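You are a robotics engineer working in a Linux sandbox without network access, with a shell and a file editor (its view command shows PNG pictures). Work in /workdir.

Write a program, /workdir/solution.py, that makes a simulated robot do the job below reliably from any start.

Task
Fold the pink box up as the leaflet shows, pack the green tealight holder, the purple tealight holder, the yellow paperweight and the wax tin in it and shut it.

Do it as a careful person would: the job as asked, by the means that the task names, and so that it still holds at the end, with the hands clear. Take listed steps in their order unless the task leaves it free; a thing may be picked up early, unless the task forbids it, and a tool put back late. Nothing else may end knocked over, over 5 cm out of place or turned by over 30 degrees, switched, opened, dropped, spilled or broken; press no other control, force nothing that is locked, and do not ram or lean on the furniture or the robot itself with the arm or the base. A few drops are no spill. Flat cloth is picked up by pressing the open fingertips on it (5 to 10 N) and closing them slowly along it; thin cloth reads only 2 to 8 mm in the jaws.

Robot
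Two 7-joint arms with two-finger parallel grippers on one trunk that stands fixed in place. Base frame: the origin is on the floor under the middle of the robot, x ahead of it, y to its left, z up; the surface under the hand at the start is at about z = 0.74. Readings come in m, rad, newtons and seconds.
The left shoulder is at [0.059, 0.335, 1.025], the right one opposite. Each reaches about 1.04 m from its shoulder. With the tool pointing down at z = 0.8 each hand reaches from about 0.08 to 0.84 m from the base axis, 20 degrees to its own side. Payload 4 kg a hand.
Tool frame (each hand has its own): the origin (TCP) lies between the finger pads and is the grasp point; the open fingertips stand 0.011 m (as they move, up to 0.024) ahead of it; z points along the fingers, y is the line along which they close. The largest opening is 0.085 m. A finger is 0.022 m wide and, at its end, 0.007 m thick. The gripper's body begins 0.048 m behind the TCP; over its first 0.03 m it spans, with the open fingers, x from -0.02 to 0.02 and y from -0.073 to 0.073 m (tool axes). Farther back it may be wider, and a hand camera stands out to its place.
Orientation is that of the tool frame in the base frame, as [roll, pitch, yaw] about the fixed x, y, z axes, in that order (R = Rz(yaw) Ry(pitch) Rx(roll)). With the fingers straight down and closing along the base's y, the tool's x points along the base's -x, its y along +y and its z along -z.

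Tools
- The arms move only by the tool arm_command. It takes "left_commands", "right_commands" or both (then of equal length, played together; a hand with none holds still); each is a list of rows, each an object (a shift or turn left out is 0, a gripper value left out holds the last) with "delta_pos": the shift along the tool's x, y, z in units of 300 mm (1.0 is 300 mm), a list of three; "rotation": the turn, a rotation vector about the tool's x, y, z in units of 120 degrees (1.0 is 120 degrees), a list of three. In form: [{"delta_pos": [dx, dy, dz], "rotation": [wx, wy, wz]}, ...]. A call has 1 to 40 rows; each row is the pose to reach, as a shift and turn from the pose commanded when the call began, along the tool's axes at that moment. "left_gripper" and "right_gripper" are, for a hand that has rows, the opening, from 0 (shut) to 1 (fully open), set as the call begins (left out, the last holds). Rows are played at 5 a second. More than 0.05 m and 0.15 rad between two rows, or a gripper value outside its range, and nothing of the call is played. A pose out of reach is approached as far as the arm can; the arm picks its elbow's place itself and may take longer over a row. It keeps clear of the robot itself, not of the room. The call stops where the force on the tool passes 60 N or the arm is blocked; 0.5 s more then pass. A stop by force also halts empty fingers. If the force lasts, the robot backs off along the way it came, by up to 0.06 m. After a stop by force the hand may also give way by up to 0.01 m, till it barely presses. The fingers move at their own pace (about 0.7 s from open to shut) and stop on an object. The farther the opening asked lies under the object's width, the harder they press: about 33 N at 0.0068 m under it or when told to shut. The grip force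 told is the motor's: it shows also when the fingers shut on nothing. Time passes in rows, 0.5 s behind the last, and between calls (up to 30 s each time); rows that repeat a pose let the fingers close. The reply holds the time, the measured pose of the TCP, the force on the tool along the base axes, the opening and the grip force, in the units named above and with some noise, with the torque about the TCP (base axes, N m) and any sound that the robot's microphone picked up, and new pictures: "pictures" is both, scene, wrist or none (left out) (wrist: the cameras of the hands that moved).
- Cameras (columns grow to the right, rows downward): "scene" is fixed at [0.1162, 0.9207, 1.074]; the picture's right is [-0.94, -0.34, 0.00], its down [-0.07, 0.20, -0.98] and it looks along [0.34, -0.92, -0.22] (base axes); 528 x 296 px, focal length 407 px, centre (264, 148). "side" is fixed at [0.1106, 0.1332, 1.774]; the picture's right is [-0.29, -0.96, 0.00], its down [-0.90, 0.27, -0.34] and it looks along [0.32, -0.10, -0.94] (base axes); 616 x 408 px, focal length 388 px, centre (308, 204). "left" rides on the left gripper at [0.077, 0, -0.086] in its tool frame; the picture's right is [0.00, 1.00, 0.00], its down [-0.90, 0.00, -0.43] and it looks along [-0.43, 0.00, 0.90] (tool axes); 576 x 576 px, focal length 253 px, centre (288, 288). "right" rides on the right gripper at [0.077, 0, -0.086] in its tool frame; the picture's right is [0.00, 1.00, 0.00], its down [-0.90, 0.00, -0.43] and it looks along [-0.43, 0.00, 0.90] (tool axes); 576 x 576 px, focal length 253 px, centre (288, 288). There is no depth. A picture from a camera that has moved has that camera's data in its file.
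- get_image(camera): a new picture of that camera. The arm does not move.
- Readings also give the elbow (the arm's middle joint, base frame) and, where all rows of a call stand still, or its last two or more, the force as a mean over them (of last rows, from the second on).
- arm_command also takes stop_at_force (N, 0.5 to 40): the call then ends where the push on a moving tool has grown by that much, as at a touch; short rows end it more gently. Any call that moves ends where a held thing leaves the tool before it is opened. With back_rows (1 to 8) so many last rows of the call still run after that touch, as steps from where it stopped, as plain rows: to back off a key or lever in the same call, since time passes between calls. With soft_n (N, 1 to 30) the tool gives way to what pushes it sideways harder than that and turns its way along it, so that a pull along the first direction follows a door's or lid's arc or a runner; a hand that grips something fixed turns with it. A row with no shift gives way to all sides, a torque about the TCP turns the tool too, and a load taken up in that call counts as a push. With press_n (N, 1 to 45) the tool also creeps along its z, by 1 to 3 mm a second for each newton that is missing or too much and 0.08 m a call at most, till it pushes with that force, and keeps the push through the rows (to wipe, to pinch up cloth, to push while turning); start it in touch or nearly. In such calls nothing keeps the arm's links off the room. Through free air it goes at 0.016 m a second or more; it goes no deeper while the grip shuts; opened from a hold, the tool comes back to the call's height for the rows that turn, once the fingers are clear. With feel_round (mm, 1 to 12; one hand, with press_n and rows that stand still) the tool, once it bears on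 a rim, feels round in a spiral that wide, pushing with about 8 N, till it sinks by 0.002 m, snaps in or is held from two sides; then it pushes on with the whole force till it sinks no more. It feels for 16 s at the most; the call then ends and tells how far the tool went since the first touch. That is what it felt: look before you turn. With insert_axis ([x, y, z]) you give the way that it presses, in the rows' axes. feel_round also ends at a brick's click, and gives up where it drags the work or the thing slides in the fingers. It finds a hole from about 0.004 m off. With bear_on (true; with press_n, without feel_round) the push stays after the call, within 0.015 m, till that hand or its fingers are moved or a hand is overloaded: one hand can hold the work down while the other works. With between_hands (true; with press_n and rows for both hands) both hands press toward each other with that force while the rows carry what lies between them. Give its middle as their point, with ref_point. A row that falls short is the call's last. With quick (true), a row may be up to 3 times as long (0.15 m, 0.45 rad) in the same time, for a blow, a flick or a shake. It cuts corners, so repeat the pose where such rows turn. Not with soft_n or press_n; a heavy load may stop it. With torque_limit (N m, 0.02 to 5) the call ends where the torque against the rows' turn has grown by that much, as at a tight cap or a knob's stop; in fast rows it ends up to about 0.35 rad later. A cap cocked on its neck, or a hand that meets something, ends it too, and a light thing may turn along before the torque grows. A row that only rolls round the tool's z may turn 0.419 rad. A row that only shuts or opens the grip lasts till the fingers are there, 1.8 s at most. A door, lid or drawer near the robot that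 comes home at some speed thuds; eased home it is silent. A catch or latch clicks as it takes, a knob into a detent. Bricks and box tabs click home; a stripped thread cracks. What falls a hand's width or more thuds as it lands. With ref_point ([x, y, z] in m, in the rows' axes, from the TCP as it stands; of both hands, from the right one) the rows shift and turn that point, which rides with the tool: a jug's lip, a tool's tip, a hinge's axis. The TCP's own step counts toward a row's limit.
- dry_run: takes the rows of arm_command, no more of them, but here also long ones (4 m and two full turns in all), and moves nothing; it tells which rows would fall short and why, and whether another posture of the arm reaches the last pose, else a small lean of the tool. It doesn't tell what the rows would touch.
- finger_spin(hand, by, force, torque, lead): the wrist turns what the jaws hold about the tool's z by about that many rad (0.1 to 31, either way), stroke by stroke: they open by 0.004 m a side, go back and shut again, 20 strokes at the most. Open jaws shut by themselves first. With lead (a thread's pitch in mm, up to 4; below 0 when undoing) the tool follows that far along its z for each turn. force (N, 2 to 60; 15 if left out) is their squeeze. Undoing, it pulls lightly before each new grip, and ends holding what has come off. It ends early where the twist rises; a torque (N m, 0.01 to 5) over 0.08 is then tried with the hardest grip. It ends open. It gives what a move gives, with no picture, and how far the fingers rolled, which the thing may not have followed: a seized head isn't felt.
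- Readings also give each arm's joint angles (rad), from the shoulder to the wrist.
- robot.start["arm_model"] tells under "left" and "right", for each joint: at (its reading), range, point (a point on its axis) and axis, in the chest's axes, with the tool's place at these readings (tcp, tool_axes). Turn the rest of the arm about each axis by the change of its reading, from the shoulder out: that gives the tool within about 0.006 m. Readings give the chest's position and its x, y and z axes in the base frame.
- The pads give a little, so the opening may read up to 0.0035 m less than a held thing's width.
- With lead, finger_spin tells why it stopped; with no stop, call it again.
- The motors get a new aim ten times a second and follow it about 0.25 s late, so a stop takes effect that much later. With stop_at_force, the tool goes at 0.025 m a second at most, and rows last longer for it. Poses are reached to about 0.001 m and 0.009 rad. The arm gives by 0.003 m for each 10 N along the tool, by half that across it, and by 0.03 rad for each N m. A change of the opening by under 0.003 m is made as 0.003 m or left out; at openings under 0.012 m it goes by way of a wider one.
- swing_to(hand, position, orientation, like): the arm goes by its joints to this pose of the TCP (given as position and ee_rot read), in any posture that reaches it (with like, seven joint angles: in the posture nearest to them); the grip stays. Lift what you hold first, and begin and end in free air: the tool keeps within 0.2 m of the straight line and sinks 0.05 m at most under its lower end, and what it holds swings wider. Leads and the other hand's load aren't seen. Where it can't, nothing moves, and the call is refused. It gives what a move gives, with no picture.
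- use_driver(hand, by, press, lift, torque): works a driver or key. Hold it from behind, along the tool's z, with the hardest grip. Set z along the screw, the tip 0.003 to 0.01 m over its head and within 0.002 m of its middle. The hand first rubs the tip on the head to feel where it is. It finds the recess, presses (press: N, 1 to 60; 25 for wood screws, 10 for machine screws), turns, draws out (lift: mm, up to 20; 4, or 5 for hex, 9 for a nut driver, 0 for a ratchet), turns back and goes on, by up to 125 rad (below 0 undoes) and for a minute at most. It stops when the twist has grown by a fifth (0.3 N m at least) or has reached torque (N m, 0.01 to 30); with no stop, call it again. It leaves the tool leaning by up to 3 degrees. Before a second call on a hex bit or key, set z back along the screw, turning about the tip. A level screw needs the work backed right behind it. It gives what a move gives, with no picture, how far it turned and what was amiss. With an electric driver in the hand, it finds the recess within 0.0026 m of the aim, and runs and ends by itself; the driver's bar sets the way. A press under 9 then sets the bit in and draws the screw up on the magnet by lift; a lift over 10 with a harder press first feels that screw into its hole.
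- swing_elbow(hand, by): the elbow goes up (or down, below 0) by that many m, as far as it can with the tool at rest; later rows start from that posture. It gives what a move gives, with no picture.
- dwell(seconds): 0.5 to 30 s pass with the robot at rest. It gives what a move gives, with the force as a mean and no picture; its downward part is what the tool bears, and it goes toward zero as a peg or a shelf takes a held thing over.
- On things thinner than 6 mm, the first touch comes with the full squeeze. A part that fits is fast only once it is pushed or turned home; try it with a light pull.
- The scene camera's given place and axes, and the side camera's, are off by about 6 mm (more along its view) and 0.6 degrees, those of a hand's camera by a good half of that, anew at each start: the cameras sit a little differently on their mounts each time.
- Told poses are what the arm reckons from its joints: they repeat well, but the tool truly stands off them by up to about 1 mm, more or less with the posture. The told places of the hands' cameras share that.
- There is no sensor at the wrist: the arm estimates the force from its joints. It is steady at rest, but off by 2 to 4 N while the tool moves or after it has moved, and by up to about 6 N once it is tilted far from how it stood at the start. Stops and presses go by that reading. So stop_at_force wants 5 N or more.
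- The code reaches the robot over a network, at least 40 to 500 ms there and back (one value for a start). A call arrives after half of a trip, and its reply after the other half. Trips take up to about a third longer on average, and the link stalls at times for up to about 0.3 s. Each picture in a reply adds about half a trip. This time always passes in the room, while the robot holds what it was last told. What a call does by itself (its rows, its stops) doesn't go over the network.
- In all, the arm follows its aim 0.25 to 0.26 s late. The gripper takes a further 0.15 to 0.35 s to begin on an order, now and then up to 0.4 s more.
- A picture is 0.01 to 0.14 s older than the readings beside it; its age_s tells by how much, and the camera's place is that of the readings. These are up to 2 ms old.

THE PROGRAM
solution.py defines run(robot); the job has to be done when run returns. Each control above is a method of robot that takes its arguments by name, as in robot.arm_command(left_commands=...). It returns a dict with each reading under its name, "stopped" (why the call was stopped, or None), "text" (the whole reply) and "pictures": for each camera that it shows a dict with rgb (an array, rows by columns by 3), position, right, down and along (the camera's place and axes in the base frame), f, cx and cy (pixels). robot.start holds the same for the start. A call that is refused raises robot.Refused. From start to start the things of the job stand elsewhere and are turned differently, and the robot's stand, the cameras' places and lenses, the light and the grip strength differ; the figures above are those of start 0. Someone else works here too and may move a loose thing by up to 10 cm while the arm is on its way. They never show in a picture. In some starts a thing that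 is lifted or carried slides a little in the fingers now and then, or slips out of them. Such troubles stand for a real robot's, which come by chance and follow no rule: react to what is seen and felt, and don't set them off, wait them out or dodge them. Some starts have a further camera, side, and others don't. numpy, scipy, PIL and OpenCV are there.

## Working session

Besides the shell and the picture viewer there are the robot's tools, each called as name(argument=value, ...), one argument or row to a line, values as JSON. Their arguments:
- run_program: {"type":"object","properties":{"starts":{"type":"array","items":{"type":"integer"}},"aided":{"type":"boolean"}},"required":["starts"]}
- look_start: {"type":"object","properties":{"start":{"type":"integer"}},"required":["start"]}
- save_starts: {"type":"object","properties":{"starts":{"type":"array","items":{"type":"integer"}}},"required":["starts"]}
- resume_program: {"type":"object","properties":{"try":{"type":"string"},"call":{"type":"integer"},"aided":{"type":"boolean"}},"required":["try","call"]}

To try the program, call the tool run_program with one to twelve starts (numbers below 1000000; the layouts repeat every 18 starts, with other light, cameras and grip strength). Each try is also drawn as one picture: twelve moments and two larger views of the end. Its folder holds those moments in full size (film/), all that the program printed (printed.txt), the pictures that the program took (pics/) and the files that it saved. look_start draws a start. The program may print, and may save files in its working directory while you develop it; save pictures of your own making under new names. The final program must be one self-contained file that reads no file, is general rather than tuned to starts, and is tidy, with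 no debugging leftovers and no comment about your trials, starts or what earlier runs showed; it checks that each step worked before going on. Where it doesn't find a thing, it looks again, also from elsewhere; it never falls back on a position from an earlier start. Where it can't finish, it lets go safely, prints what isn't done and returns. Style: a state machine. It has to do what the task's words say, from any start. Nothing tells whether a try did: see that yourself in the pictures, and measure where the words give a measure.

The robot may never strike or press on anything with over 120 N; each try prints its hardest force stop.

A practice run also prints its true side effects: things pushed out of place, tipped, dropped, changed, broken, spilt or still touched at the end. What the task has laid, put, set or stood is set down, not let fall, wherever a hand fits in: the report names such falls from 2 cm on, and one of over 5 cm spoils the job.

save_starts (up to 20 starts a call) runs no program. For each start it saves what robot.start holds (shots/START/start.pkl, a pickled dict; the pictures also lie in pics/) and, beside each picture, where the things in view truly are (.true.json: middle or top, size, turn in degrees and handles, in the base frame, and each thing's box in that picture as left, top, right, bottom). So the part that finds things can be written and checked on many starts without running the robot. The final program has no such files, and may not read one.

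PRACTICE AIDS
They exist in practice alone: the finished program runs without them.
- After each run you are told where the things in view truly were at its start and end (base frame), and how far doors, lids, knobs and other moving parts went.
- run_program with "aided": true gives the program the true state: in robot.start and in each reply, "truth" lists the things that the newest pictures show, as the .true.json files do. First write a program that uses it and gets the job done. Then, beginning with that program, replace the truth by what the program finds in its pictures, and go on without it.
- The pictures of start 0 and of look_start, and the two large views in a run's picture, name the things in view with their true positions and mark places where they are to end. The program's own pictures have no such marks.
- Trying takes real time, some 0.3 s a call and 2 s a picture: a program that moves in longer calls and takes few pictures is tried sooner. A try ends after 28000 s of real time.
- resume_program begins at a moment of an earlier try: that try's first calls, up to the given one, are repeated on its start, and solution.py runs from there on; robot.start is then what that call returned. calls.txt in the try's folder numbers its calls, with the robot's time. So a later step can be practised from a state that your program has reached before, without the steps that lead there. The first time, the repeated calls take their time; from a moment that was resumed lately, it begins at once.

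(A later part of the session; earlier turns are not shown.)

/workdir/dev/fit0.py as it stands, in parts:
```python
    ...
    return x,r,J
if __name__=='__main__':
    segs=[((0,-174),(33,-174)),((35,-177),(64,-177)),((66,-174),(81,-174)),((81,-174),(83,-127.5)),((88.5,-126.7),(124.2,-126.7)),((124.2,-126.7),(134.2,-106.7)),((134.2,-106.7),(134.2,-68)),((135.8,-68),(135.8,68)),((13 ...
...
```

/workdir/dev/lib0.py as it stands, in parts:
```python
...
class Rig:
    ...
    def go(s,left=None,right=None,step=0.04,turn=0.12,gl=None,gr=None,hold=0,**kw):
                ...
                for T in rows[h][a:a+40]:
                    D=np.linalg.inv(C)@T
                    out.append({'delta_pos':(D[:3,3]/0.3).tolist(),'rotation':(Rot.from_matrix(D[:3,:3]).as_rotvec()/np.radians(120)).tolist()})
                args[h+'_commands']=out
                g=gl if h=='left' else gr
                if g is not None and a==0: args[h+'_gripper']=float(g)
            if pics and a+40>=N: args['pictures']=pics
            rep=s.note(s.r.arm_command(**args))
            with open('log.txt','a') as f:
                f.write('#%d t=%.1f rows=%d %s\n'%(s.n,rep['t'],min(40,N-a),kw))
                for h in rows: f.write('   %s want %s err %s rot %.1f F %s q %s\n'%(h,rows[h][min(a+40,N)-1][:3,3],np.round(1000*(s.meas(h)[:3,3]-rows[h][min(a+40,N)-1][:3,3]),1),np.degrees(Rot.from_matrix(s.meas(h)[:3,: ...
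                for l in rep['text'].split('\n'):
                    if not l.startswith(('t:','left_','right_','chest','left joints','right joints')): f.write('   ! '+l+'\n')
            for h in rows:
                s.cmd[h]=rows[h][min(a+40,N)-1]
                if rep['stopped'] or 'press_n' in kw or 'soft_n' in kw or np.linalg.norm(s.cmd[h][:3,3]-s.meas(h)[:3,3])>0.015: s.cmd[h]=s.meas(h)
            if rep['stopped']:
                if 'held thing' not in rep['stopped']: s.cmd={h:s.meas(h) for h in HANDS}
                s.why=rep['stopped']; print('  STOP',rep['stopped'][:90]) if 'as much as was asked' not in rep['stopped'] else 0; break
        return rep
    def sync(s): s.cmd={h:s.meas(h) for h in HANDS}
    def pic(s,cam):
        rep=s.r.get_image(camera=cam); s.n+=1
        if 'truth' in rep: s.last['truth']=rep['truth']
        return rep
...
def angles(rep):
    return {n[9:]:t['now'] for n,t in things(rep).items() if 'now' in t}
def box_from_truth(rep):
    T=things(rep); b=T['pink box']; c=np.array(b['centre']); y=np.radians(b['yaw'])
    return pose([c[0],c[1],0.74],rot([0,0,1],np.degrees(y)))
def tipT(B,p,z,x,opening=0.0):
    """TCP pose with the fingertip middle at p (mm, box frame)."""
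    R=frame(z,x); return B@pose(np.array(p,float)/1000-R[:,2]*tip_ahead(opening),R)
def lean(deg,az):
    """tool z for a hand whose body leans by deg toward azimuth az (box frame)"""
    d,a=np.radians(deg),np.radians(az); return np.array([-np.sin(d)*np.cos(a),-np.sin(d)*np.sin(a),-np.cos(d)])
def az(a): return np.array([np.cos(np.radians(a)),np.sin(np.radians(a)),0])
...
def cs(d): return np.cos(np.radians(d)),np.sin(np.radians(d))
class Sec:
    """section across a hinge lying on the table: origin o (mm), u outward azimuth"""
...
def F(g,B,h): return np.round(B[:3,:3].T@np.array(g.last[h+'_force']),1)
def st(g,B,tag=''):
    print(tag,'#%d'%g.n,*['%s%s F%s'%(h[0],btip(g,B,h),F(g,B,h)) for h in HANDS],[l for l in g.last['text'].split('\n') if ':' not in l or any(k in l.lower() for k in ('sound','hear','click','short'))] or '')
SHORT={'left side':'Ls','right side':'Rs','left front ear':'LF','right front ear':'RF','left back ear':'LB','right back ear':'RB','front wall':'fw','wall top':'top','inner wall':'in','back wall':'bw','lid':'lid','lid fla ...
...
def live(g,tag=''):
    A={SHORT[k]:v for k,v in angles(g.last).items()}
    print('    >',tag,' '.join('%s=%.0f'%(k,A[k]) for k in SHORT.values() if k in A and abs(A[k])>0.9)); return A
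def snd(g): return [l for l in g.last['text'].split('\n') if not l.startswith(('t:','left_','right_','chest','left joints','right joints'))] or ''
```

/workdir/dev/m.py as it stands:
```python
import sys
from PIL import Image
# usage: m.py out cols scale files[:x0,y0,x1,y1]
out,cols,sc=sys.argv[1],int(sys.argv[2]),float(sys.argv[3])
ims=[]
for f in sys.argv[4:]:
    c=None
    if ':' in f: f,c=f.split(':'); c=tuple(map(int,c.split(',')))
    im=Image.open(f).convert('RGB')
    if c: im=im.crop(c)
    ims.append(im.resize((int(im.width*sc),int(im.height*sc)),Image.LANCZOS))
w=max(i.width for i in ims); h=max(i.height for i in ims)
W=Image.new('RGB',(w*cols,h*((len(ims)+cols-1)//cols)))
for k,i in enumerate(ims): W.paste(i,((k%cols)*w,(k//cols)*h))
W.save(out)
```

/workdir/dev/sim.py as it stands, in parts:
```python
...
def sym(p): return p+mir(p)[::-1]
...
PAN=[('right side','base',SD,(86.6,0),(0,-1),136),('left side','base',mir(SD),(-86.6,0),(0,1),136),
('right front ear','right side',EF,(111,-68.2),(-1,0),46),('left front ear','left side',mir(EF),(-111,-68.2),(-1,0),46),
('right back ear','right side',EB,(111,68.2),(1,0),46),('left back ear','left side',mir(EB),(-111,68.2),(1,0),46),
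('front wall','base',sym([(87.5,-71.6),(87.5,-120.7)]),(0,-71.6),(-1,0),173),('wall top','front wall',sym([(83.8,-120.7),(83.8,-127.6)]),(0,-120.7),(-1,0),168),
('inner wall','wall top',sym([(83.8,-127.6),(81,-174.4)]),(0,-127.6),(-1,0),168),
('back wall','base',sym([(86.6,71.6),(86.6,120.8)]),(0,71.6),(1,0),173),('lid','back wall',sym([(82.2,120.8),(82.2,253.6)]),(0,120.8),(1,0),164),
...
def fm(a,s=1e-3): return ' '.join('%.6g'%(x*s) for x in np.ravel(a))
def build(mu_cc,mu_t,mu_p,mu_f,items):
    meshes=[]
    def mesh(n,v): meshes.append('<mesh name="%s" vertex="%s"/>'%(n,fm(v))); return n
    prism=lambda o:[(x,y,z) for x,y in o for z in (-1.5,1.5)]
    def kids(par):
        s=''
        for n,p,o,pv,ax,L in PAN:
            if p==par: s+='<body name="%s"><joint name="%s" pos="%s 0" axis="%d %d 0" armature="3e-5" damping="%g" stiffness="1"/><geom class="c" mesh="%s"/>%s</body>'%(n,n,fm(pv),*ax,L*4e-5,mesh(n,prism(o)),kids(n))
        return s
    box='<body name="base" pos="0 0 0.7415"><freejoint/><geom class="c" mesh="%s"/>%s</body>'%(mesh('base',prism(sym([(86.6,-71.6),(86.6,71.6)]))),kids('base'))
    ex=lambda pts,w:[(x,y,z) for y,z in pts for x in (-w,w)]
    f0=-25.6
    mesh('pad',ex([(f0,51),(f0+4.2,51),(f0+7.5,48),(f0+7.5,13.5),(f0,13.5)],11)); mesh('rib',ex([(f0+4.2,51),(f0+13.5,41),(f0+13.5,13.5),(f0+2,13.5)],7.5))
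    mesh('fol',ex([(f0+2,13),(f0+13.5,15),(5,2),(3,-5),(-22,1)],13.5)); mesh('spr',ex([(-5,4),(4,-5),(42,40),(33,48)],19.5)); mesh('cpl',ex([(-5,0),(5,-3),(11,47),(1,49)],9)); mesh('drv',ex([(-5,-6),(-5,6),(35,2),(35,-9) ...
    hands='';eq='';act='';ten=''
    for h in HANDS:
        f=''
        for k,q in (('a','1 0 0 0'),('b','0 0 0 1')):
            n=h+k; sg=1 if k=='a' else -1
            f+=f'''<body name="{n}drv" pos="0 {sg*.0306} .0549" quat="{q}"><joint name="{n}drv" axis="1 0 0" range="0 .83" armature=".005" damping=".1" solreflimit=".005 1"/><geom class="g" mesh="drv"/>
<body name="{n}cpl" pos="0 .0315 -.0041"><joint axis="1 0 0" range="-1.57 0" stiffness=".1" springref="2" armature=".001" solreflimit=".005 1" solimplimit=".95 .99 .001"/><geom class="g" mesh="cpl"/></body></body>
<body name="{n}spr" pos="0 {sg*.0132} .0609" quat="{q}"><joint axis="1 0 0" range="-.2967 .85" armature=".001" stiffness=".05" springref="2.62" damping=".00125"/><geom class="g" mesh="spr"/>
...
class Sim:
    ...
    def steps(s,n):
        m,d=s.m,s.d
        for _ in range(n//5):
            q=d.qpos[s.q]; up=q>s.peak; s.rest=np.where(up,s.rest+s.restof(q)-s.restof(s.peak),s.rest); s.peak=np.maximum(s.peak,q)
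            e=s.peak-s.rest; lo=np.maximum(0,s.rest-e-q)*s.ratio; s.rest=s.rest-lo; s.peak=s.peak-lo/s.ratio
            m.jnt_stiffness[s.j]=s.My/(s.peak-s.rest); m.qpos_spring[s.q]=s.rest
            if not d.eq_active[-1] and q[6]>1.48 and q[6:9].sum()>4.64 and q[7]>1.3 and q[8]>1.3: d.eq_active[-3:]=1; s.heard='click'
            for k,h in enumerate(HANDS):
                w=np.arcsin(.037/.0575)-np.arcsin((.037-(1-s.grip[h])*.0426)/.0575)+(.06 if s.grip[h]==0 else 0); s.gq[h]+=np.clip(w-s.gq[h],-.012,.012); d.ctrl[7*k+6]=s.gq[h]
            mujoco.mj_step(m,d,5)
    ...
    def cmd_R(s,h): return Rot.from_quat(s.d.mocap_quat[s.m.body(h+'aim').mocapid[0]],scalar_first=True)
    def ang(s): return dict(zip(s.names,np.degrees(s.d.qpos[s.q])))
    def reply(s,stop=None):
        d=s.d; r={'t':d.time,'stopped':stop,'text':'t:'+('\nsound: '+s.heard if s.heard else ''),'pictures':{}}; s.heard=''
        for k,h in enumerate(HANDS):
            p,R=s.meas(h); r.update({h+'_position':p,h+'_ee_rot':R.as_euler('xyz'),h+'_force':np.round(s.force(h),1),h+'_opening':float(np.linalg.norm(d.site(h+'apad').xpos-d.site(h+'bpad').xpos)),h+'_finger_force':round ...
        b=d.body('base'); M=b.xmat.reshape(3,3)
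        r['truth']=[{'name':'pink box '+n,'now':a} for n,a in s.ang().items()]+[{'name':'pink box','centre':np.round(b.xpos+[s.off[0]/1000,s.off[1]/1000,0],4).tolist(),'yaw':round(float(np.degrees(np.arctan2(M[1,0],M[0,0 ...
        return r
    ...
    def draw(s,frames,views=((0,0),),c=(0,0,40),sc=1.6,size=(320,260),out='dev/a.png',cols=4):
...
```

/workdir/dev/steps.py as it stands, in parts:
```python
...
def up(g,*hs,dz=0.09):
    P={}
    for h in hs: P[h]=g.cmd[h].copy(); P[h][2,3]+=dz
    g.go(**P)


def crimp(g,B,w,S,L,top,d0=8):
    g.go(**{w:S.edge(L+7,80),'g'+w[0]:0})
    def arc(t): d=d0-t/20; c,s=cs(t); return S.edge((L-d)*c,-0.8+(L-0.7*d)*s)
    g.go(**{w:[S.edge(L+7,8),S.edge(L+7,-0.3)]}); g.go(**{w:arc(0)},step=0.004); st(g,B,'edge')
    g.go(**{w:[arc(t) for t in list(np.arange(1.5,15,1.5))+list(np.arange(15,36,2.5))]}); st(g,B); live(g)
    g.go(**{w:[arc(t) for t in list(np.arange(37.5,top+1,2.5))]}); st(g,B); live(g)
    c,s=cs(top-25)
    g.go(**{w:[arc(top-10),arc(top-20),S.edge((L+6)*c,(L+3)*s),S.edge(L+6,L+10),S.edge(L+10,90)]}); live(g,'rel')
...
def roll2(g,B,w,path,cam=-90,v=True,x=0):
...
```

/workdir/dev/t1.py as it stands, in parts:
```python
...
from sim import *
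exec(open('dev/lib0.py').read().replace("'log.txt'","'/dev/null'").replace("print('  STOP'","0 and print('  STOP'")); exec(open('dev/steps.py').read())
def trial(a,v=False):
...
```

```bash
cd /workdir; cat >> dev/steps.py <<'E'

def earpt(th,rho,hgt):
    c,s=cs(th); return 86.6+hgt*c-rho*s,1.5+hgt*s+rho*c
def pull(g,B,w,sg,press=5,v=False):
    T=lambda x,z: tipT(B,[sg*x,-69.5,z],lean(0,0),az(-90))
    x,z=earpt(70,39.6,47.4)
    g.go(**{w:T(x,z+30),'g'+w[0]:0})
    g.go(**{w:[T(x,z+4)]+[T(*earpt(t,39.6,47.4)) for t in range(70,91,5)]+[T(47,48.9-press)]},step=0.008); v and (st(g,B,'pull'),live(g))
def stand2(g,B,h,sg,cam=90,l=6,v=False,press=8):
    T=lambda x,z: tipT(B,[sg*(x-44.7),69.5,z],lean(l,90),az(cam),0.0853)
    x,z=earpt(70,41.9,44.6)
    g.go(**{h:T(x,z+30),'g'+h[0]:1})
    g.go(**{h:[T(x,z+4)]+[T(*earpt(t,41.9,44.6)) for t in range(70,91,5)]+[T(44.7,46.1-press)]},step=0.008); v and (st(g,B,'stand'),live(g))
E
cat > dev/e5.py <<'E'
def run(robot):
    g=Rig(robot); up(g,'right'); g.sync(); B=box_from_truth(g.pic('side'))
    g.go(left=tipT(B,[-60,-170,120],lean(0,0),az(-90)),right=tipT(B,[0,20,110],lean(0,0),az(180)))
    H=lambda z:tipT(B,[0,20,z],lean(8,90),az(90)); g.go(right=H(100)); g.go(right=H(6)); g.go(right=H(-14),step=.004,hold=1)
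    crimp(g,B,'left',Sec(B,(0,-124),-90,False,-0.5),49,75)
    B=box_from_truth(g.pic('side')); print(B[:2,3])
    pull(g,B,'left',-1,v=True)
    g.go(right=H(100))
    stand2(g,B,'right',1,v=True); up(g,'left',dz=0.04); live(g,'alone')
    roll2(g,B,'left','c',-90,True); ang(g,'end',('side','left'))
    up(g,'right'); ang(g,'end',('side','left'))
E
cat > dev/t3.py <<'E'
import sys,os; sys.path.insert(0,'dev')
from sim import *
exec(open('dev/lib0.py').read().replace("'log.txt'","'/dev/null'").replace("print('  STOP'","0 and print('  STOP'")); exec(open('dev/steps.py').read()); exec(open('dev/e5.py').read())
s=Sim(peaks={n:(133 if 'side' in n else 162) for n,*_ in PAN[:6]},mu_cc=1,mu_p=.8,mu_f=.8)
g=Rig(s); B=box_from_truth(s.start); g.go(right=tipT(B,[0,20,100],lean(0,0),az(180))); s.start=s.reply()
run(s)
E
python3 dev/t3.py | cut -c1-150
```

```text
edge #9 l[  -0.  -182.3    0.1] F[  0.  -11.6   2.6] r[ 0.  24.6  4.3] F[ 0.   5.1 10.1] 
 #10 l[  -0.  -176.5   25.1] F[  0.  -12.    1.6] r[ 0.  25.3  4.3] F[ 0.   6.5 10.1] 
    >  Ls=70 Rs=70 LF=87 RF=87 LB=87 RB=87 fw=7 top=8 in=7
 #11 l[   0.1 -149.4   44.9] F[ 0.1 -5.2  3.3] r[-0.  24.7  4.3] F[ 0.   5.3 10.1] 
    >  Ls=70 Rs=70 LF=87 RF=87 LB=87 RB=87 top=57 in=9
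    > rel Ls=70 Rs=70 LF=87 RF=87 LB=87 RB=87 top=27
[-0.      0.0057]
pull #15 l[-46.4 -69.5  48.3] F[ 1.  -0.3  8.2] r[-0.  17.1  4.3] F[-0.1  1.7 10.1] 
    >  Ls=90 Rs=70 LF=87 RF=87 LB=87 RB=87 top=27
stand #18 l[-46.7 -69.5  48.3] F[0.6 0.  8.4] r[-0.1 69.6 45.8] F[-0.2  0.1 14.6] 
    >  Ls=90 Rs=90 LF=87 RF=87 LB=87 RB=86 top=27
    > alone Ls=90 Rs=90 LF=87 RF=87 LB=87 RB=86 top=27
[-171.7   21.9] [-1.4 -0.1]  Ls=90 LF=87 RF=87 fw=3 top=37 in=3
[-157.2   45. ] [-2.3  0. ]  Ls=90 LF=87 RF=87 fw=7 top=46 in=6
[-127.3   66.2] [-2.5  0.5]  Ls=90 LF=88 RF=88 fw=28 top=51 in=7
[-97.4  74.6] [-2.6  1.1]  Ls=90 LF=89 RF=89 fw=62 top=43 in=4
[-74.1  73.8] [-2.   3.4]  Ls=90 LF=89 RF=89 fw=78 top=47 in=5
[-59.4  68.6] [-0.9  4.9]  Ls=90 LF=90 RF=90 fw=89 top=51 in=6
[-47.  60.] [-3.7  3.8]  Ls=90 LF=90 RF=90 fw=91 top=70 in=8
[-29.8  55.6] [-1.5  3.1]  Ls=90 LF=90 RF=90 fw=91 top=78 in=9
[-26.6  50.7] [-2.7  5.1]  Ls=90 LF=90 RF=90 fw=91 top=85 in=8
[-28.1  41.2] [1.7 6.2]  Ls=90 LF=90 RF=90 fw=90 top=97 in=15
[-33.9  31.4] [2.2 6.5]  Ls=90 LF=90 RF=90 fw=90 top=97 in=40
[-41.1  18.4] [3.6 4.4]  Ls=90 LF=90 RF=90 fw=89 top=96 in=65
[-48.7  13.8] [4.2 3.3]  Ls=90 LF=90 RF=90 fw=89 top=95 in=79
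[-51.3  13.8] [7.  3.6] ['sound: click'] Ls=90 LF=90 RF=90 fw=89 top=90 in=88
   >> end #38 Ls=90 Rs=90 LF=90 RF=90 LB=90 RB=90 fw=89 top=85 in=84 ([-0.0002, 0.0051, 0.7415], -0.0, 0)
   >> end #41 Ls=89 Rs=89 LF=90 RF=90 LB=87 RB=87 fw=89 top=85 in=84 ([-0.0002, 0.0051, 0.7415], -0.0, 0)
```

```bash
cd /workdir; cat dev/lib0.py dev/steps.py dev/e5.py > solution.py; python3 -c "import ast;ast.parse(open('solution.py').read())"
```

```text
(no output)
```

resume_program(
  try="014_start7",
  call=58,
  aided=true,
)

```text
start 7: the program ran to its end; ended at 201 s after 43 calls; force stops 0; side effects: none; picture: runs/022_start7/film.png
truly, at the start (base frame, m): pink box middle [0.427, 0.036, 0.741], turned -103.0 degrees; green tealight holder middle [0.514, 0.244, 0.751], turned 124.0 degrees; pink box inside top [0.429, 0.035, 0.743], turned -103.0 degrees; purple tealight holder middle [0.476, -0.268, 0.751], turned -67.0 degrees; yellow paperweight middle [0.383, -0.204, 0.749], turned 157.0 degrees; wax tin middle [0.367, 0.279, 0.749], turned -1.0 degrees; pink box right back ear middle [0.495, -0.094, 0.741], turned to 0.0 degrees (shut 90.0, open 0.0); pink box right lid wing middle [0.59, -0.106, 0.741], turned to 0.0 degrees (shut 90.0, open 0.0); pink box left side middle [0.453, 0.144, 0.741], turned to 0.0 degrees (shut 90.0, open 0.0); pink box left front ear middle [0.358, 0.166, 0.741], turned to -0.0 degrees (shut 90.0, open 0.0); pink box left back ear middle [0.546, 0.122, 0.741], turned to 0.0 degrees (shut 90.0, open 0.0); pink box right side middle [0.402, -0.073, 0.741], turned to 0.0 degrees (shut 90.0, open 0.0); pink box back wall middle [0.521, 0.014, 0.741], turned to -0.0 degrees (shut 90.0, open 0.0); pink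 box lid middle [0.61, -0.007, 0.741], turned to 0.0 degrees (shut 90.0, open 0.0); pink box left lid wing middle [0.635, 0.09, 0.741], turned to 0.0 degrees (shut 90.0, open 0.0); pink box lid flap middle [0.694, -0.027, 0.741], turned to 0.0 degrees (shut 90.0, open 0.0)
truly, at the end (base frame, m): pink box middle [0.404, 0.048, 0.741], turned -104.0 degrees; green tealight holder middle [0.514, 0.244, 0.751], turned 124.0 degrees; pink box inside top [0.406, 0.048, 0.743], turned -104.0 degrees; purple tealight holder middle [0.476, -0.268, 0.751], turned -67.0 degrees; yellow paperweight middle [0.383, -0.204, 0.749], turned 157.0 degrees; wax tin middle [0.367, 0.279, 0.749], turned -1.0 degrees; pink box inner wall middle [0.324, 0.068, 0.802], turned to 32.3 degrees (shut 90.0, open 0.0); pink box wall top middle [0.305, 0.073, 0.783], turned to 55.7 degrees (shut 90.0, open 0.0); pink box right front ear middle [0.321, -0.001, 0.774], turned to 87.0 degrees (shut 90.0, open 0.0); pink box right back ear middle [0.463, -0.039, 0.773], turned to 69.3 degrees (shut 90.0, open 0.0); pink box front wall middle [0.319, 0.069, 0.76], turned to 50.1 degrees (shut 90.0, open 0.0); pink box left back ear middle [0.497, 0.098, 0.773], turned to 67.8 degrees (shut 90.0, open 0.0); pink box back wall middle [0.498, 0.025, 0.742], turned to 0.0 degrees (shut 90.0, open 0.0); pink box left front ear middle [0.353, 0.13, 0.774], turned to 87.0 degrees (shut 90.0, open 0.0); pink box right side middle [0.382, -0.044, 0.765], turned to 70.1 degrees (shut 90.0, open 0.0); pink box left side middle [0.427, 0.14, 0.765], turned to 70.5 degrees (shut 90.0, open 0.0)
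truly, parts that move: pink box right back ear turns from 90 (shut) to 0 (open) degrees: 0 at the start, 0 to 94.3 on the way, 69.3 at the end; pink box right lid wing turns from 90 (shut) to 0 (open) degrees: 0 at the start, 0 to 0 on the way, 0 at the end; pink box left side turns from 90 (shut) to 0 (open) degrees: 0 at the start, 0 to 92 on the way, 70.5 at the end; pink box left front ear turns from 90 (shut) to 0 (open) degrees: -0 at the start, -0 to 90 on the way, 87 at the end; pink box left back ear turns from 90 (shut) to 0 (open) degrees: 0 at the start, 0 to 92.2 on the way, 67.8 at the end; pink box right side turns from 90 (shut) to 0 (open) degrees: 0 at the start, 0 to 92 on the way, 70.1 at the end; pink box back wall turns from 90 (shut) to 0 (open) degrees: -0 at the start, -0 to 5.2 on the way, 0 at the end; pink box lid turns from 90 (shut) to 0 (open) degrees: 0 at the start, -0.1 to 0 on the way, -0 at the end
edge #9 l[   0.2 -182.9   -0.4] F[  0.3 -12.    5.3] r[-1.8 21.9  3.6] F[ 8.1 -4.8 29.9] 
 #10 l[  -0.8 -177.6   23.5] F[ -0.6 -11.2   0.9] r[-2.8 23.8  3.6] F[ 6.5 -1.8 28.6] 
    >  Ls=70 Rs=70 LF=87 RF=87 LB=86 RB=88 fw=5 top=9 in=8
 #11 l[  -0.4 -150.7   47.1] F[ 0.5 -4.2 -1.1] r[-3.3 24.3  3.6] F[ 6.2 -1.3 29.5] 
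    >  Ls=70 Rs=70 LF=87 RF=87 LB=86 RB=88 top=51 in=16
    > rel Ls=70 Rs=70 LF=87 RF=87 LB=86 RB=88 top=23 in=3
[0.434 0.038]
pull #15 l[-43.4 -69.   47. ] F[4.9 0.4 5.9] r[-1.1 20.7  3.6] F[ 5.4 -1.3 27.9] 
    >  Ls=90 Rs=70 LF=88 RF=87 LB=86 RB=88 top=23 in=3
stand #18 l[-46.1 -68.6  45.2] F[1.5 0.7 2.3] r[-2.2 70.3 44.9] F[ 2.5 -1.2 10.8] 
    >  Ls=92 Rs=92 LF=88 RF=87 LB=86 RB=88 top=23 in=3
    > alone Ls=92 Rs=92 LF=88 RF=87 LB=86 RB=88 top=23
[-171.7   22.1] [-0.6 -0.7]  Ls=92 LF=88 RF=87 fw=5 top=30 in=5
[-156.6   45.5] [-2.7 -0.7]  Ls=92 LF=88 RF=87 fw=9 top=40 in=9
[-127.8   66. ] [-3.5 -0.1]  Ls=92 LF=88 RF=88 fw=18 top=56 in=13
[-96.9  74.7] [-2.7  0.2]  Ls=92 LF=89 RF=89 fw=52 top=53 in=10
[-73.2  73.6] [-2.1  0.9]  Ls=92 LF=89 RF=89 fw=72 top=52 in=10
[-57.8  68.2] [-1.1  2.3]  Ls=92 LF=89 RF=89 fw=82 top=58 in=11
[-46.2  59.5] [-2.8  2.9]  Ls=92 LF=90 RF=90 fw=90 top=66 in=12
[-29.3  55.7] [-3.4  2.1]  Ls=92 LF=90 RF=90 fw=89 top=73 in=14
[-25.9  51.2] [-2.7  5.2]  Ls=92 LF=90 RF=90 fw=89 top=75 in=20
[-27.   40.8] [1.4 3.6]  Ls=92 LF=90 RF=90 fw=89 top=88 in=27
[-31.6  32.1] [2.  5.3]  Ls=92 LF=90 RF=90 fw=89 top=98 in=37
[-38.1  19.9] [5.4 5. ]  Ls=92 LF=90 RF=90 fw=89 top=98 in=60
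[-47.3  14.1] [3.5 2.7]  Ls=92 LF=90 RF=90 fw=89 top=98 in=61
[-52.2  13.4] [2.3 1.8]  Ls=92 LF=90 RF=90 fw=89 top=97 in=61
[-56.9  12.5] [2.5 0.5]  Ls=92 LF=90 RF=90 fw=89 top=97 in=61
[-62.3  13.1] [1.1 1.1]  Ls=92 LF=90 RF=90 fw=88 top=96 in=55
   >> end #40 Rs=92 LF=88 RF=88 LB=60 RB=62 fw=50 top=56 in=32 ([0.405, 0.048, 0.742], -104.0, 0)
  STOP stopped in row 3 (right hand): the held thing left the tool; the commanded pose is now the
   >> end #43 Ls=70 Rs=70 LF=87 RF=87 LB=68 RB=69 fw=50 top=56 in=32 ([0.404, 0.048, 0.741], -104.0, 0)
```

```bash
cd /workdir; sed -n 70,102p runs/022_start7/calls.txt | tr '\n' ';'; echo; grep -A2 -E "^#(18|19|20) " runs/022_start7/log.txt | cut -c1-200; python3 dev/m.py dev/a.png 3 0.8 runs/022_start7/film/0[89]*.png runs/022_start7/film/1[01]*.png; ls runs/022_start7/film runs/022_start7/pics
```

```text
70 158.1 s arm_command;71 158.3 s get_image;72 160.8 s arm_command;73 163.8 s arm_command;74 165.1 s arm_command;75 166.8 s arm_command;76 169.6 s arm_command;77 170.8 s arm_command;78 172.3 s arm_command;79 175.1 s arm_command;80 176.7 s arm_command;81 178.4 s arm_command;82 180.6 s arm_command;83 182.5 s arm_command;84 184.1 s arm_command;85 185.5 s arm_command;86 186.8 s arm_command;87 188.2 s arm_command;88 189.3 s arm_command;89 190.5 s arm_command;90 191.7 s arm_command;91 193.0 s arm_command;92 194.2 s arm_command;93 195.1 s arm_command;94 196.1 s arm_command;95 197.1 s arm_command;96 198.4 s arm_command;97 198.7 s get_image;98 199.1 s get_image;99 200.5 s arm_command;100 200.8 s get_image;101 201.2 s get_image;
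#18 t=169.6 rows=10 {}
   right want [0.5031 0.0233 0.7891] err [1.2 2.  6. ] rot 0.3 F [-1.7, -2.2, 10.8] q [0.733, 0.911, 0.208, 1.279, -0.281, 1.052, -0.656]
#19 t=170.8 rows=1 {}
   left want [0.3758 0.0984 0.8481] err [-1.   0.1 -0. ] rot 0.2 F [0.4, -0.1, -0.3] q [0.01, 0.67, -0.92, 1.96, 0.705, 0.866, 2.04]
#20 t=172.3 rows=4 {}
   left want [0.2462 0.0779 0.8442] err [-0.9  1.1  0.8] rot 0.4 F [-0.5, -0.2, 0.2] q [0.244, 0.534, -0.932, 2.21, 0.684, 0.71, 1.696]
#21 t=175.1 rows=10 {}
runs/022_start7/film:
00_130s.png
01_130s.png
02_139s.png
03_139s.png
04_147s.png
05_156s.png
06_164s.png
07_175s.png
08_185s.png
09_185s.png
10_196s.png
11_201s.png

runs/022_start7/pics:
079_scene.json
079_scene.png
081_side.json
081_side.png
095_side.json
095_side.png
125_side.json
125_side.png
126_left.json
126_left.png
128_side.json
128_side.png
129_left.json
129_left.png
```

```bash
cd /workdir; cat >> dev/steps.py <<'E'
OP={'a':[(-168,24,0,50),(-152,43,0,50),(-122,63,0,50),(-90,72,0,50),(-66,70,0,50),(-48,63,0,50),(-36,56,0,50),(-30,49,0,50),(-32,38,0,46),(-37,28,0,40),(-45,20,0,30),(-55,15,0,20),(-64,13,0,10),(-66,13,0,4)],
'b':[(-168,24,0,50),(-152,43,5,50),(-122,63,10,50),(-90,72,15,50),(-66,70,15,50),(-48,63,15,50),(-36,56,15,50),(-30,49,15,50),(-32,38,10,46),(-37,28,5,40),(-45,20,0,30),(-55,15,0,20),(-64,13,0,10),(-66,13,0,4)],
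'c':[(-168,24,0,55),(-152,43,0,55),(-122,63,0,55),(-92,72,0,55),(-70,72,0,55),(-54,66,0,55),(-42,59,0,55),(-34,53,0,55),(-33,42,0,44),(-38,30,0,38),(-46,22,0,28),(-55,16,0,19),(-64,14,0,10),(-66,14,0,4)]}
def roll3(g,B,w,path,cam=0,v=True):
    def T(y,z,l,op):
        c,s=cs(l); return tipT(B,[0,y-op/2*c,z-op/2*s],lean(l,-90),az(cam),op/1000)
    G='g'+w[0]; o=OP[path][0][3]; out=[]
    g.go(**{w:T(-192,90,0,o),G:o/85})
    g.go(**{w:[T(-192,4,0,o),T(-178,6,0,o)]},step=0.01)
    for y,z,l,op in OP[path]:
        g.go(**{w:T(y,z,l,op),G:op/85},step=0.005,hold=1); A={SHORT[k]:a for k,a in angles(g.last).items()}; out.append((A,F(g,B,w)))
        if v: print((y,z,round(g.last[w+'_opening']*1000),g.last[w+'_finger_force']),F(g,B,w)[1:],snd(g),' '.join('%s=%.0f'%(k,A[k]) for k in ('Ls','LF','RF','LB','fw','top','in') if k in A),flush=True)
        if g.last['stopped'] and 'held' not in g.last['stopped']: break
    g.go(**{w:T(-57,14,0,22),G:22/85},hold=2); g.go(**{w:T(-57,100,0,22)}); return out
E
cat > dev/t1.py <<'E'
import sys,os; sys.path.insert(0,'dev')
from sim import *
exec(open('dev/lib0.py').read().replace("'log.txt'","'/dev/null'").replace("print('  STOP'","0 and print('  STOP'")); exec(open('dev/steps.py').read())
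def trial(a,v=False):
    off,path,mu,mp=a
    s=Sim(peaks={**{n:(133 if 'side' in n else 162) for n,*_ in PAN[:6]},'wall top':51,'inner wall':16},mu_cc=mu,mu_p=mp,mu_f=mp,off=off)
    g=Rig(s); B=box_from_truth(s.start)
    g.go(left=tipT(B,[-60,-170,120],lean(0,0),az(-90)))
    pull(g,B,'left',-1); g.go(right=tipT(B,[0,70,120],lean(0,0),az(90))); stand2(g,B,'right',1,press=10); up(g,'left',dz=0.04); n=len(s.film); A=s.ang()
    o=roll3(g,B,'left',path,0,v)
    if v: s.draw(np.minimum(len(s.film)-1,n+np.array([2,4,5,6,7,8,9,10,11,12,13,15])),views=((0,5),),c=(0,-40,55),sc=1.5)
    return '%s%3d/%2d/%d,%d/%.0f'%('+' if s.d.eq_active[-1] else '-',max(x[0]['LF'] for x in o),max(np.linalg.norm(x[1]) for x in o[:12]),A['left side'],A['right side'],1000*s.d.body('base').xpos[1])
if __name__=='__main__':
    print(trial(((0,0,0),'a',1.,.8),True))
    from multiprocessing import Pool
    P=Pool(2)
    for off in ((0,0,0),(3,3,0),(-3,-3,0)):
        print(off,*[p+':'+' '.join(P.map(trial,[(off,p,*mu) for mu in ((.6,.6),(1.,1.))])) for p in 'abc'])
E
time python3 dev/t1.py | cut -c1-150
```

```text
(-168, 24, 49, -3.4) [-2.8  0.7]  Ls=90 LF=87 RF=87 LB=88 fw=3 top=38 in=9
(-152, 43, 49, -3.6) [-3.1  0.5]  Ls=90 LF=87 RF=87 LB=90 fw=8 top=47 in=13
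(-122, 63, 49, -3.5) [-3.   0.7]  Ls=90 LF=88 RF=88 LB=90 fw=31 top=52 in=12
(-90, 72, 49, -3.0) [-2.3  1.3]  Ls=90 LF=89 RF=89 LB=89 fw=59 top=49 in=11
(-66, 70, 49, -2.6) [-2.   2.8]  Ls=90 LF=89 RF=89 LB=89 fw=76 top=49 in=10
(-48, 63, 49, -2.0) [-1.6  4.4]  Ls=90 LF=90 RF=90 LB=90 fw=90 top=53 in=11
(-36, 56, 49, -3.1) [-3.4  4. ]  Ls=90 LF=90 RF=90 LB=91 fw=91 top=68 in=13
(-30, 49, 49, -2.4) [-2.1  4.4]  Ls=90 LF=90 RF=90 LB=91 fw=91 top=79 in=14
(-32, 38, 45, -1.3) [0.  4.9]  Ls=90 LF=90 RF=90 LB=91 fw=90 top=94 in=15
(-37, 28, 39, -0.6) [1.3 5.5]  Ls=90 LF=90 RF=90 LB=91 fw=90 top=96 in=31
(-45, 20, 29, -0.3) [2.3 5.4]  Ls=90 LF=90 RF=90 LB=92 fw=89 top=96 in=51
(-55, 15, 19, 0.8) [3.4 4. ]  Ls=90 LF=90 RF=90 LB=92 fw=89 top=95 in=71
(-64, 13, 10, 7.3) [2.7 4.9] ['sound: click'] Ls=90 LF=90 RF=90 LB=92 fw=89 top=91 in=90
(-66, 13, 9, 33.1) [0.1 5.2]  Ls=90 LF=90 RF=90 LB=92 fw=89 top=91 in=90
+ 90/ 5/90,90/1
(0, 0, 0) a:+ 90/ 5/90,90/1 + 90/ 6/90,90/1 b:+ 90/ 5/90,90/1 + 90/ 6/90,90/1 c:+ 90/ 5/90,90/1 + 90/ 6/90,90/1
(3, 3, 0) a:+ 90/ 5/90,90/4 + 90/ 6/90,90/4 b:+ 90/ 5/90,90/4 + 90/ 6/90,90/4 c:+ 90/ 5/90,90/4 + 90/ 6/90,90/4
(-3, -3, 0) a:+ 90/ 6/90,90/-1 + 90/ 6/90,90/-2 b:+ 90/ 6/90,90/-1 + 90/ 6/90,90/-2 c:+ 90/ 6/90,90/-1 + 90/ 7/90,90/-2
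real	1m16.286s
user	2m11.109s
sys	0m0.185s
```

```bash
cd /workdir; cat > dev/e5.py <<'E'
def run(robot):
    g=Rig(robot); B=box_from_truth(g.pic('side')); print(B[:2,3])
    g.go(right=tipT(B,[0,69.5,46.1-14],lean(6,90),az(90),0.0853),step=.004); st(g,B)
    g.go(left=tipT(B,[-40,-170,120],lean(0,0),az(-90)))
    roll3(g,B,'left','a',0,True); ang(g,'end',('side','left'))
    up(g,'right'); ang(g,'end',('side','left'))
E
cat dev/lib0.py dev/steps.py dev/e5.py > solution.py
```

```text
(no output)
```

resume_program(
  try="022_start7",
  call=77,
  aided=true,
)

```text
start 7: the program ran to its end; ended at 212 s after 26 calls; force stops 0; side effects: post box inner is still touched; picture: runs/023_start7/film.png
truly, at the start (base frame, m): pink box middle [0.427, 0.036, 0.741], turned -103.0 degrees; green tealight holder middle [0.514, 0.244, 0.751], turned 124.0 degrees; pink box inside top [0.429, 0.035, 0.743], turned -103.0 degrees; purple tealight holder middle [0.476, -0.268, 0.751], turned -67.0 degrees; yellow paperweight middle [0.383, -0.204, 0.749], turned 157.0 degrees; wax tin middle [0.367, 0.279, 0.749], turned -1.0 degrees; pink box right back ear middle [0.495, -0.094, 0.741], turned to 0.0 degrees (shut 90.0, open 0.0); pink box right lid wing middle [0.59, -0.106, 0.741], turned to 0.0 degrees (shut 90.0, open 0.0); pink box left side middle [0.453, 0.144, 0.741], turned to 0.0 degrees (shut 90.0, open 0.0); pink box left front ear middle [0.358, 0.166, 0.741], turned to -0.0 degrees (shut 90.0, open 0.0); pink box left back ear middle [0.546, 0.122, 0.741], turned to 0.0 degrees (shut 90.0, open 0.0); pink box right side middle [0.402, -0.073, 0.741], turned to 0.0 degrees (shut 90.0, open 0.0); pink box back wall middle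 [0.521, 0.014, 0.741], turned to -0.0 degrees (shut 90.0, open 0.0); pink box lid middle [0.61, -0.007, 0.741], turned to 0.0 degrees (shut 90.0, open 0.0); pink box left lid wing middle [0.635, 0.09, 0.741], turned to 0.0 degrees (shut 90.0, open 0.0); pink box lid flap middle [0.694, -0.027, 0.741], turned to 0.0 degrees (shut 90.0, open 0.0)
truly, at the end (base frame, m): pink box middle [0.433, 0.042, 0.741], turned -104.0 degrees; green tealight holder middle [0.514, 0.244, 0.751], turned 124.0 degrees; pink box inside top [0.435, 0.042, 0.743], turned -104.0 degrees; purple tealight holder middle [0.476, -0.268, 0.751], turned -67.0 degrees; yellow paperweight middle [0.383, -0.204, 0.749], turned 157.0 degrees; wax tin middle [0.367, 0.279, 0.749], turned -1.0 degrees; pink box inner wall middle [0.361, 0.06, 0.8], turned to 33.2 degrees (shut 90.0, open 0.0); pink box wall top middle [0.339, 0.065, 0.786], turned to 61.9 degrees (shut 90.0, open 0.0); pink box front wall middle [0.35, 0.062, 0.762], turned to 56.9 degrees (shut 90.0, open 0.0); pink box right front ear middle [0.35, -0.007, 0.774], turned to 87.0 degrees (shut 90.0, open 0.0); pink box left front ear middle [0.381, 0.124, 0.774], turned to 87.0 degrees (shut 90.0, open 0.0); pink box left back ear middle [0.518, 0.093, 0.774], turned to 85.1 degrees (shut 90.0, open 0.0); pink box right back ear middle [0.484, -0.041, 0.774], turned to 88.1 degrees (shut 90.0, open 0.0); pink box right side middle [0.411, -0.05, 0.765], turned to 70.3 degrees (shut 90.0, open 0.0); pink box left side middle [0.455, 0.134, 0.765], turned to 70.5 degrees (shut 90.0, open 0.0); pink box back wall middle [0.527, 0.02, 0.742], turned to 0.2 degrees (shut 90.0, open 0.0)
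truly, parts that move: pink box right back ear turns from 90 (shut) to 0 (open) degrees: 0 at the start, 0 to 88.7 on the way, 88.1 at the end; pink box right lid wing turns from 90 (shut) to 0 (open) degrees: 0 at the start, 0 to 0 on the way, 0 at the end; pink box left side turns from 90 (shut) to 0 (open) degrees: 0 at the start, 0 to 92 on the way, 70.5 at the end; pink box left front ear turns from 90 (shut) to 0 (open) degrees: -0 at the start, -0 to 89.6 on the way, 87 at the end; pink box left back ear turns from 90 (shut) to 0 (open) degrees: 0 at the start, 0 to 86.4 on the way, 85.1 at the end; pink box right side turns from 90 (shut) to 0 (open) degrees: 0 at the start, 0 to 92 on the way, 70.3 at the end; pink box back wall turns from 90 (shut) to 0 (open) degrees: -0 at the start, -0 to 2.1 on the way, 0.2 at the end; pink box lid turns from 90 (shut) to 0 (open) degrees: 0 at the start, -0.2 to 0 on the way, -0.1 at the end
[0.434 0.042]
 #2 l[-41.6 -70.4  84. ] F[ 0.1  0.4 -0.3] r[-2.5 71.7 40.4] F[-0.4 -1.8 18.8] 
(-168, 24, 50, 0.1) [-3.8  0.5]  Ls=92 RF=87 LB=84 fw=2 top=39 in=8
(-152, 43, 49, 0.1) [-3.5 -0.1]  Ls=92 RF=87 LB=85 fw=11 top=48 in=11
(-122, 63, 50, 0.0) [-2.5 -1.1]  Ls=92 LF=88 RF=88 LB=85 fw=23 top=61 in=13
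(-90, 72, 50, 0.0) [-1.8 -1. ]  Ls=92 LF=88 RF=88 LB=85 fw=48 top=62 in=11
(-66, 70, 50, 0.0) [-1.7  0.8]  Ls=92 LF=89 RF=89 LB=85 fw=71 top=59 in=10
(-48, 63, 51, 0.0) [-0.6  2.8]  Ls=92 LF=89 RF=89 LB=85 fw=80 top=63 in=10
(-36, 56, 52, 0.3) [-0.7  2.6]  Ls=92 LF=90 RF=90 LB=85 fw=90 top=65 in=10
(-30, 49, 52, 0.8) [-0.9  3.5]  Ls=92 LF=90 RF=90 LB=85 fw=90 top=69 in=12
(-32, 38, 50, 4.4) [1.4 6.2]  Ls=92 LF=90 RF=90 LB=85 fw=88 top=78 in=17
(-37, 28, 44, 3.9) [0.  5.7]  Ls=92 LF=90 RF=90 LB=85 fw=88 top=97 in=23
(-45, 20, 36, 6.3) [-1.7 10.8]  Ls=92 LF=90 RF=90 LB=85 fw=89 top=98 in=52
(-55, 15, 35, 15.3) [ 4.9 12.5]  Ls=92 LF=90 RF=90 LB=85 fw=89 top=98 in=60
(-64, 13, 35, 15.1) [ 9.6 14.1]  Ls=92 LF=90 RF=90 LB=85 fw=89 top=98 in=60
(-66, 13, 35, 15.5) [ 9.  14.3]  Ls=92 LF=90 RF=90 LB=85 fw=89 top=98 in=60
  STOP stopped in row 3 (left hand): the held thing left the tool; the commanded pose is now the 
   >> end #23 Ls=90 Rs=91 LF=88 RF=88 LB=85 RB=88 fw=57 top=62 in=33 ([0.433, 0.042, 0.741], -104.0, 0)
   >> end #26 Ls=70 Rs=70 LF=87 RF=87 LB=85 RB=88 fw=57 top=62 in=33 ([0.433, 0.042, 0.741], -104.0, 0)
```

```bash
cd /workdir
python3 - <<'E'
s=open('dev/sim.py').read()
s=s.replace("""<geom class="c" mesh="%s"/>%s</body>'%(n,n,fm(pv),*ax,L*4e-5,mesh(n,prism(o)),kids(n))""","""<geom class="c" mesh="%s"/>%s</body>'%(n,n,fm(pv),*ax,L*4e-5,mesh(n,prism(o)),kids(n)+(rects([(31,64,-177.4,-170),(-64,-31,-177.4,-170)]) if n=='inner wall' else ''))""")
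s=s.replace("""<freejoint/><geom class="c" mesh="%s"/>%s</body>'%(mesh('base',prism(sym([(86.6,-71.6),(86.6,71.6)]))),kids('base'))""","""<freejoint/>%s%s</body>'%(rects([(-86.6,86.6,-62.4,71.6),(-86.6,86.6,-71.6,-66.8),(-86.6,-66,-66.8,-62.4),(66,86.6,-66.8,-62.4),(-29.5,29.5,-66.8,-62.4)]),kids('base'))""")
s=s.replace("    def kids(par):","""    def rects(R): return ''.join('<geom class="c" type="box" pos="%s" size="%s"/>'%(fm([(a+b)/2,(c+d)/2,0]),fm([(b-a)/2,(d-c)/2,1.5])) for a,b,c,d in R)
    def kids(par):""")
s=s.replace("""            if not d.eq_active[-1] and q[6]>1.48 and q[6:9].sum()>4.64 and q[7]>1.3 and q[8]>1.3: d.eq_active[-3:]=1; s.heard='click'\n""","")
s=s.replace("    def ang(s):","    def locked(s): return s.d.qpos[s.q][6:9].sum()>4.62 and s.d.qpos[s.q][6]>1.45\n    def ang(s):")
open('dev/sim.py','w').write(s)
s=open('dev/t1.py').read()
s=s.replace("s.d.eq_active[-1]","s.locked()").replace("    from multi","    sys.exit()\n    from multi").replace("mu_cc=mu,","My=1.2,mu_cc=mu,")
open('dev/t1.py','w').write(s)
E
python3 dev/t1.py | cut -c1-150
```

```text
(-168, 24, 49, -3.6) [-3.2  0.6]  Ls=90 LF=87 RF=87 LB=88 fw=4 top=37 in=9
(-152, 43, 49, -3.9) [-3.7  0.6]  Ls=90 LF=87 RF=87 LB=90 fw=8 top=47 in=13
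(-122, 63, 49, -3.8) [-3.6  0.9]  Ls=90 LF=88 RF=88 LB=90 fw=30 top=53 in=12
(-90, 72, 49, -3.2) [-2.7  1.4]  Ls=90 LF=89 RF=89 LB=90 fw=58 top=49 in=10
(-66, 70, 49, -2.7) [-2.4  3.2]  Ls=90 LF=89 RF=89 LB=90 fw=76 top=49 in=10
(-48, 63, 49, -2.0) [-1.7  5.2]  Ls=90 LF=90 RF=90 LB=90 fw=90 top=52 in=11
(-36, 56, 49, -3.4) [-4.3  4.8]  Ls=90 LF=90 RF=90 LB=91 fw=91 top=68 in=13
(-30, 49, 49, -2.6) [-2.9  5.3]  Ls=90 LF=90 RF=90 LB=92 fw=91 top=78 in=13
(-32, 38, 45, -1.2) [-0.2  6. ]  Ls=90 LF=90 RF=90 LB=92 fw=91 top=94 in=14
(-37, 28, 39, -0.2) [1.7 6.7]  Ls=90 LF=90 RF=90 LB=92 fw=90 top=97 in=30
(-45, 20, 29, 0.2) [2.8 6.6]  Ls=90 LF=90 RF=90 LB=92 fw=89 top=96 in=51
(-55, 15, 20, 7.9) [ 5.8 10.6]  Ls=90 LF=90 RF=90 LB=92 fw=89 top=94 in=67
(-64, 13, 16, 33.1) [ 9.3 14.2]  Ls=90 LF=90 RF=90 LB=92 fw=88 top=85 in=82
(-66, 13, 15, 33.1) [ 6.1 13.9]  Ls=90 LF=90 RF=90 LB=92 fw=89 top=81 in=89
- 90/12/90,90/1
```

```bash
cd /workdir; sed -i 's/range="-1.57 0" stiffness=".1" springref="2"/range="-1.57 0" stiffness="{KC}" springref="2"/; s/^HANDS=/import os; KC=float(os.environ.get("KC",0))\nHANDS=/' dev/sim.py; for k in 0 0.04; do KC=$k python3 dev/t1.py | cut -c1-150 | tail -12; done
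```

```text
(-90, 72, 49, -3.4) [-2.4 -0.4]  Ls=90 LF=87 RF=87 LB=135 fw=28 top=41 in=11
(-66, 70, 49, -3.5) [-3.2  1.4]  Ls=90 LF=88 RF=87 LB=140 fw=42 top=45 in=12
(-48, 63, 49, -3.3) [-3.4  2.8]  Ls=89 LF=87 RF=87 LB=140 fw=42 top=66 in=14
(-36, 56, 50, -3.3) [-3.6  3.2]  Ls=88 LF=87 RF=87 LB=140 fw=44 top=80 in=14
(-30, 49, 53, -2.9) [-3.2  2.7]  Ls=88 LF=87 RF=87 LB=140 fw=46 top=84 in=13
(-32, 38, 59, -2.6) [-2.8  2.4]  Ls=86 LF=87 RF=87 LB=140 fw=45 top=81 in=13
(-37, 28, 55, -2.2) [-2.1  3.9]  Ls=86 LF=87 RF=87 LB=139 fw=34 top=93 in=14
(-45, 20, 48, -1.5) [-0.8  4.4]  Ls=85 LF=87 RF=87 LB=139 fw=24 top=102 in=15
(-55, 15, 42, -1.2) [-0.2  5.6]  Ls=85 LF=87 RF=87 LB=139 fw=13 top=105 in=15
(-64, 13, 36, -1.1) [-0.3  6.5]  Ls=84 LF=87 RF=87 LB=139 fw=7 top=104 in=15
(-66, 13, 33, -1.1) [-0.3  6.5]  Ls=84 LF=87 RF=87 LB=139 fw=6 top=104 in=15
- 87/ 5/90,90/51
(-90, 72, 49, -3.4) [-2.8  0.4]  Ls=90 LF=88 RF=88 LB=116 fw=47 top=40 in=10
(-66, 70, 49, -2.9) [-2.9  3.8]  Ls=90 LF=89 RF=89 LB=117 fw=58 top=49 in=13
(-48, 63, 49, -2.4) [-2.8  5.9]  Ls=90 LF=89 RF=89 LB=118 fw=66 top=61 in=13
(-36, 56, 52, -1.6) [-1.6  4.8]  Ls=90 LF=89 RF=89 LB=118 fw=75 top=60 in=13
(-30, 49, 61, -1.8) [-1.9  2.2]  Ls=90 LF=89 RF=89 LB=119 fw=83 top=49 in=10
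(-32, 38, 59, -1.0) [-0.6  5.2]  Ls=90 LF=89 RF=89 LB=119 fw=77 top=62 in=14
(-37, 28, 55, -0.9) [-0.4  5. ]  Ls=90 LF=89 RF=89 LB=119 fw=68 top=82 in=14
(-45, 20, 48, -0.7) [-0.2  6.3]  Ls=90 LF=89 RF=89 LB=119 fw=59 top=97 in=14
(-55, 15, 42, 0.3) [-2.6 11.7]  Ls=90 LF=89 RF=89 LB=120 fw=56 top=98 in=14
(-64, 13, 37, 2.7) [-5.9 12.3]  Ls=90 LF=89 RF=89 LB=120 fw=54 top=99 in=13
(-66, 13, 33, 3.4) [-7.2 15.2]  Ls=90 LF=89 RF=89 LB=121 fw=59 top=95 in=11
- 89/11/90,90/25
```

```bash
cd /workdir; grep -A1 -E "^#(1[0-9]) " runs/023_start7/log.txt | grep want | cut -c1-150; ls runs/023_start7/film;  python3 dev/m.py dev/a.png 3 2 $(ls runs/023_start7/film/*.png | sed -n '6,11p' | sed 's/$/:230,130,450,300/'); python3 -c "
from PIL import Image; import glob; print(Image.open(glob.glob('runs/023_start7/film/*')[0]).size)"
```

```text
   left want [0.3453 0.0625 0.8311] err [ 0.2 -0.3  0.5] rot 0.4 F [-1.8, -0.1, 0.8] q [0.386, 0.571, -0.515, 1.983, 0.435, 0.695, 0.63]
   left want [0.3629 0.0584 0.8241] err [ 0.1 -0.   1.1] rot 0.4 F [-1.0, -1.6, 2.8] q [0.38, 0.607, -0.503, 1.937, 0.447, 0.705, 0.649]
   left want [0.3746 0.0557 0.8171] err [ 1.1 -0.4  1.4] rot 0.5 F [-0.8, -0.5, 2.6] q [0.377, 0.635, -0.494, 1.908, 0.457, 0.707, 0.661]
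   left want [0.3804 0.0544 0.8101] err [ 1.1 -0.2  2.1] rot 0.5 F [-0.9, 0.1, 3.5] q [0.379, 0.656, -0.485, 1.895, 0.466, 0.698, 0.663]
   left want [0.3804 0.0544 0.7998] err [ 3.1 -1.   3.9] rot 0.6 F [1.2, -1.2, 6.2] q [0.387, 0.67, -0.469, 1.901, 0.48, 0.674, 0.649]
   left want [0.3785 0.0548 0.7907] err [ 2.1 -0.6  3.6] rot 0.6 F [0.2, 0.7, 5.7] q [0.401, 0.686, -0.456, 1.915, 0.492, 0.646, 0.632]
   left want [0.3755 0.0555 0.7837] err [ 1.8 -0.4  6. ] rot 0.2 F [-1.3, 1.8, 10.8] q [0.4, 0.693, -0.454, 1.923, 0.492, 0.634, 0.632]
   left want [0.3707 0.0566 0.7793] err [ 6.1 -1.4  7.8] rot 0.9 F [5.3, 1.3, 12.5] q [0.412, 0.689, -0.44, 1.941, 0.506, 0.604, 0.614]
   left want [0.3668 0.0575 0.7775] err [ 9.8 -2.2  9.7] rot 1.3 F [10.2, 1.3, 14.1] q [0.417, 0.684, -0.435, 1.95, 0.511, 0.593, 0.606]
   left want [0.3677 0.0573 0.7774] err [ 8.9 -2.   9.8] rot 1.3 F [9.3, 0.3, 14.3] q [0.417, 0.684, -0.435, 1.948, 0.51, 0.595, 0.607]
00_130s.png
01_139s.png
02_147s.png
03_147s.png
04_156s.png
05_164s.png
06_173s.png
07_183s.png
08_193s.png
09_193s.png
10_204s.png
11_212s.png
(640, 400)
```

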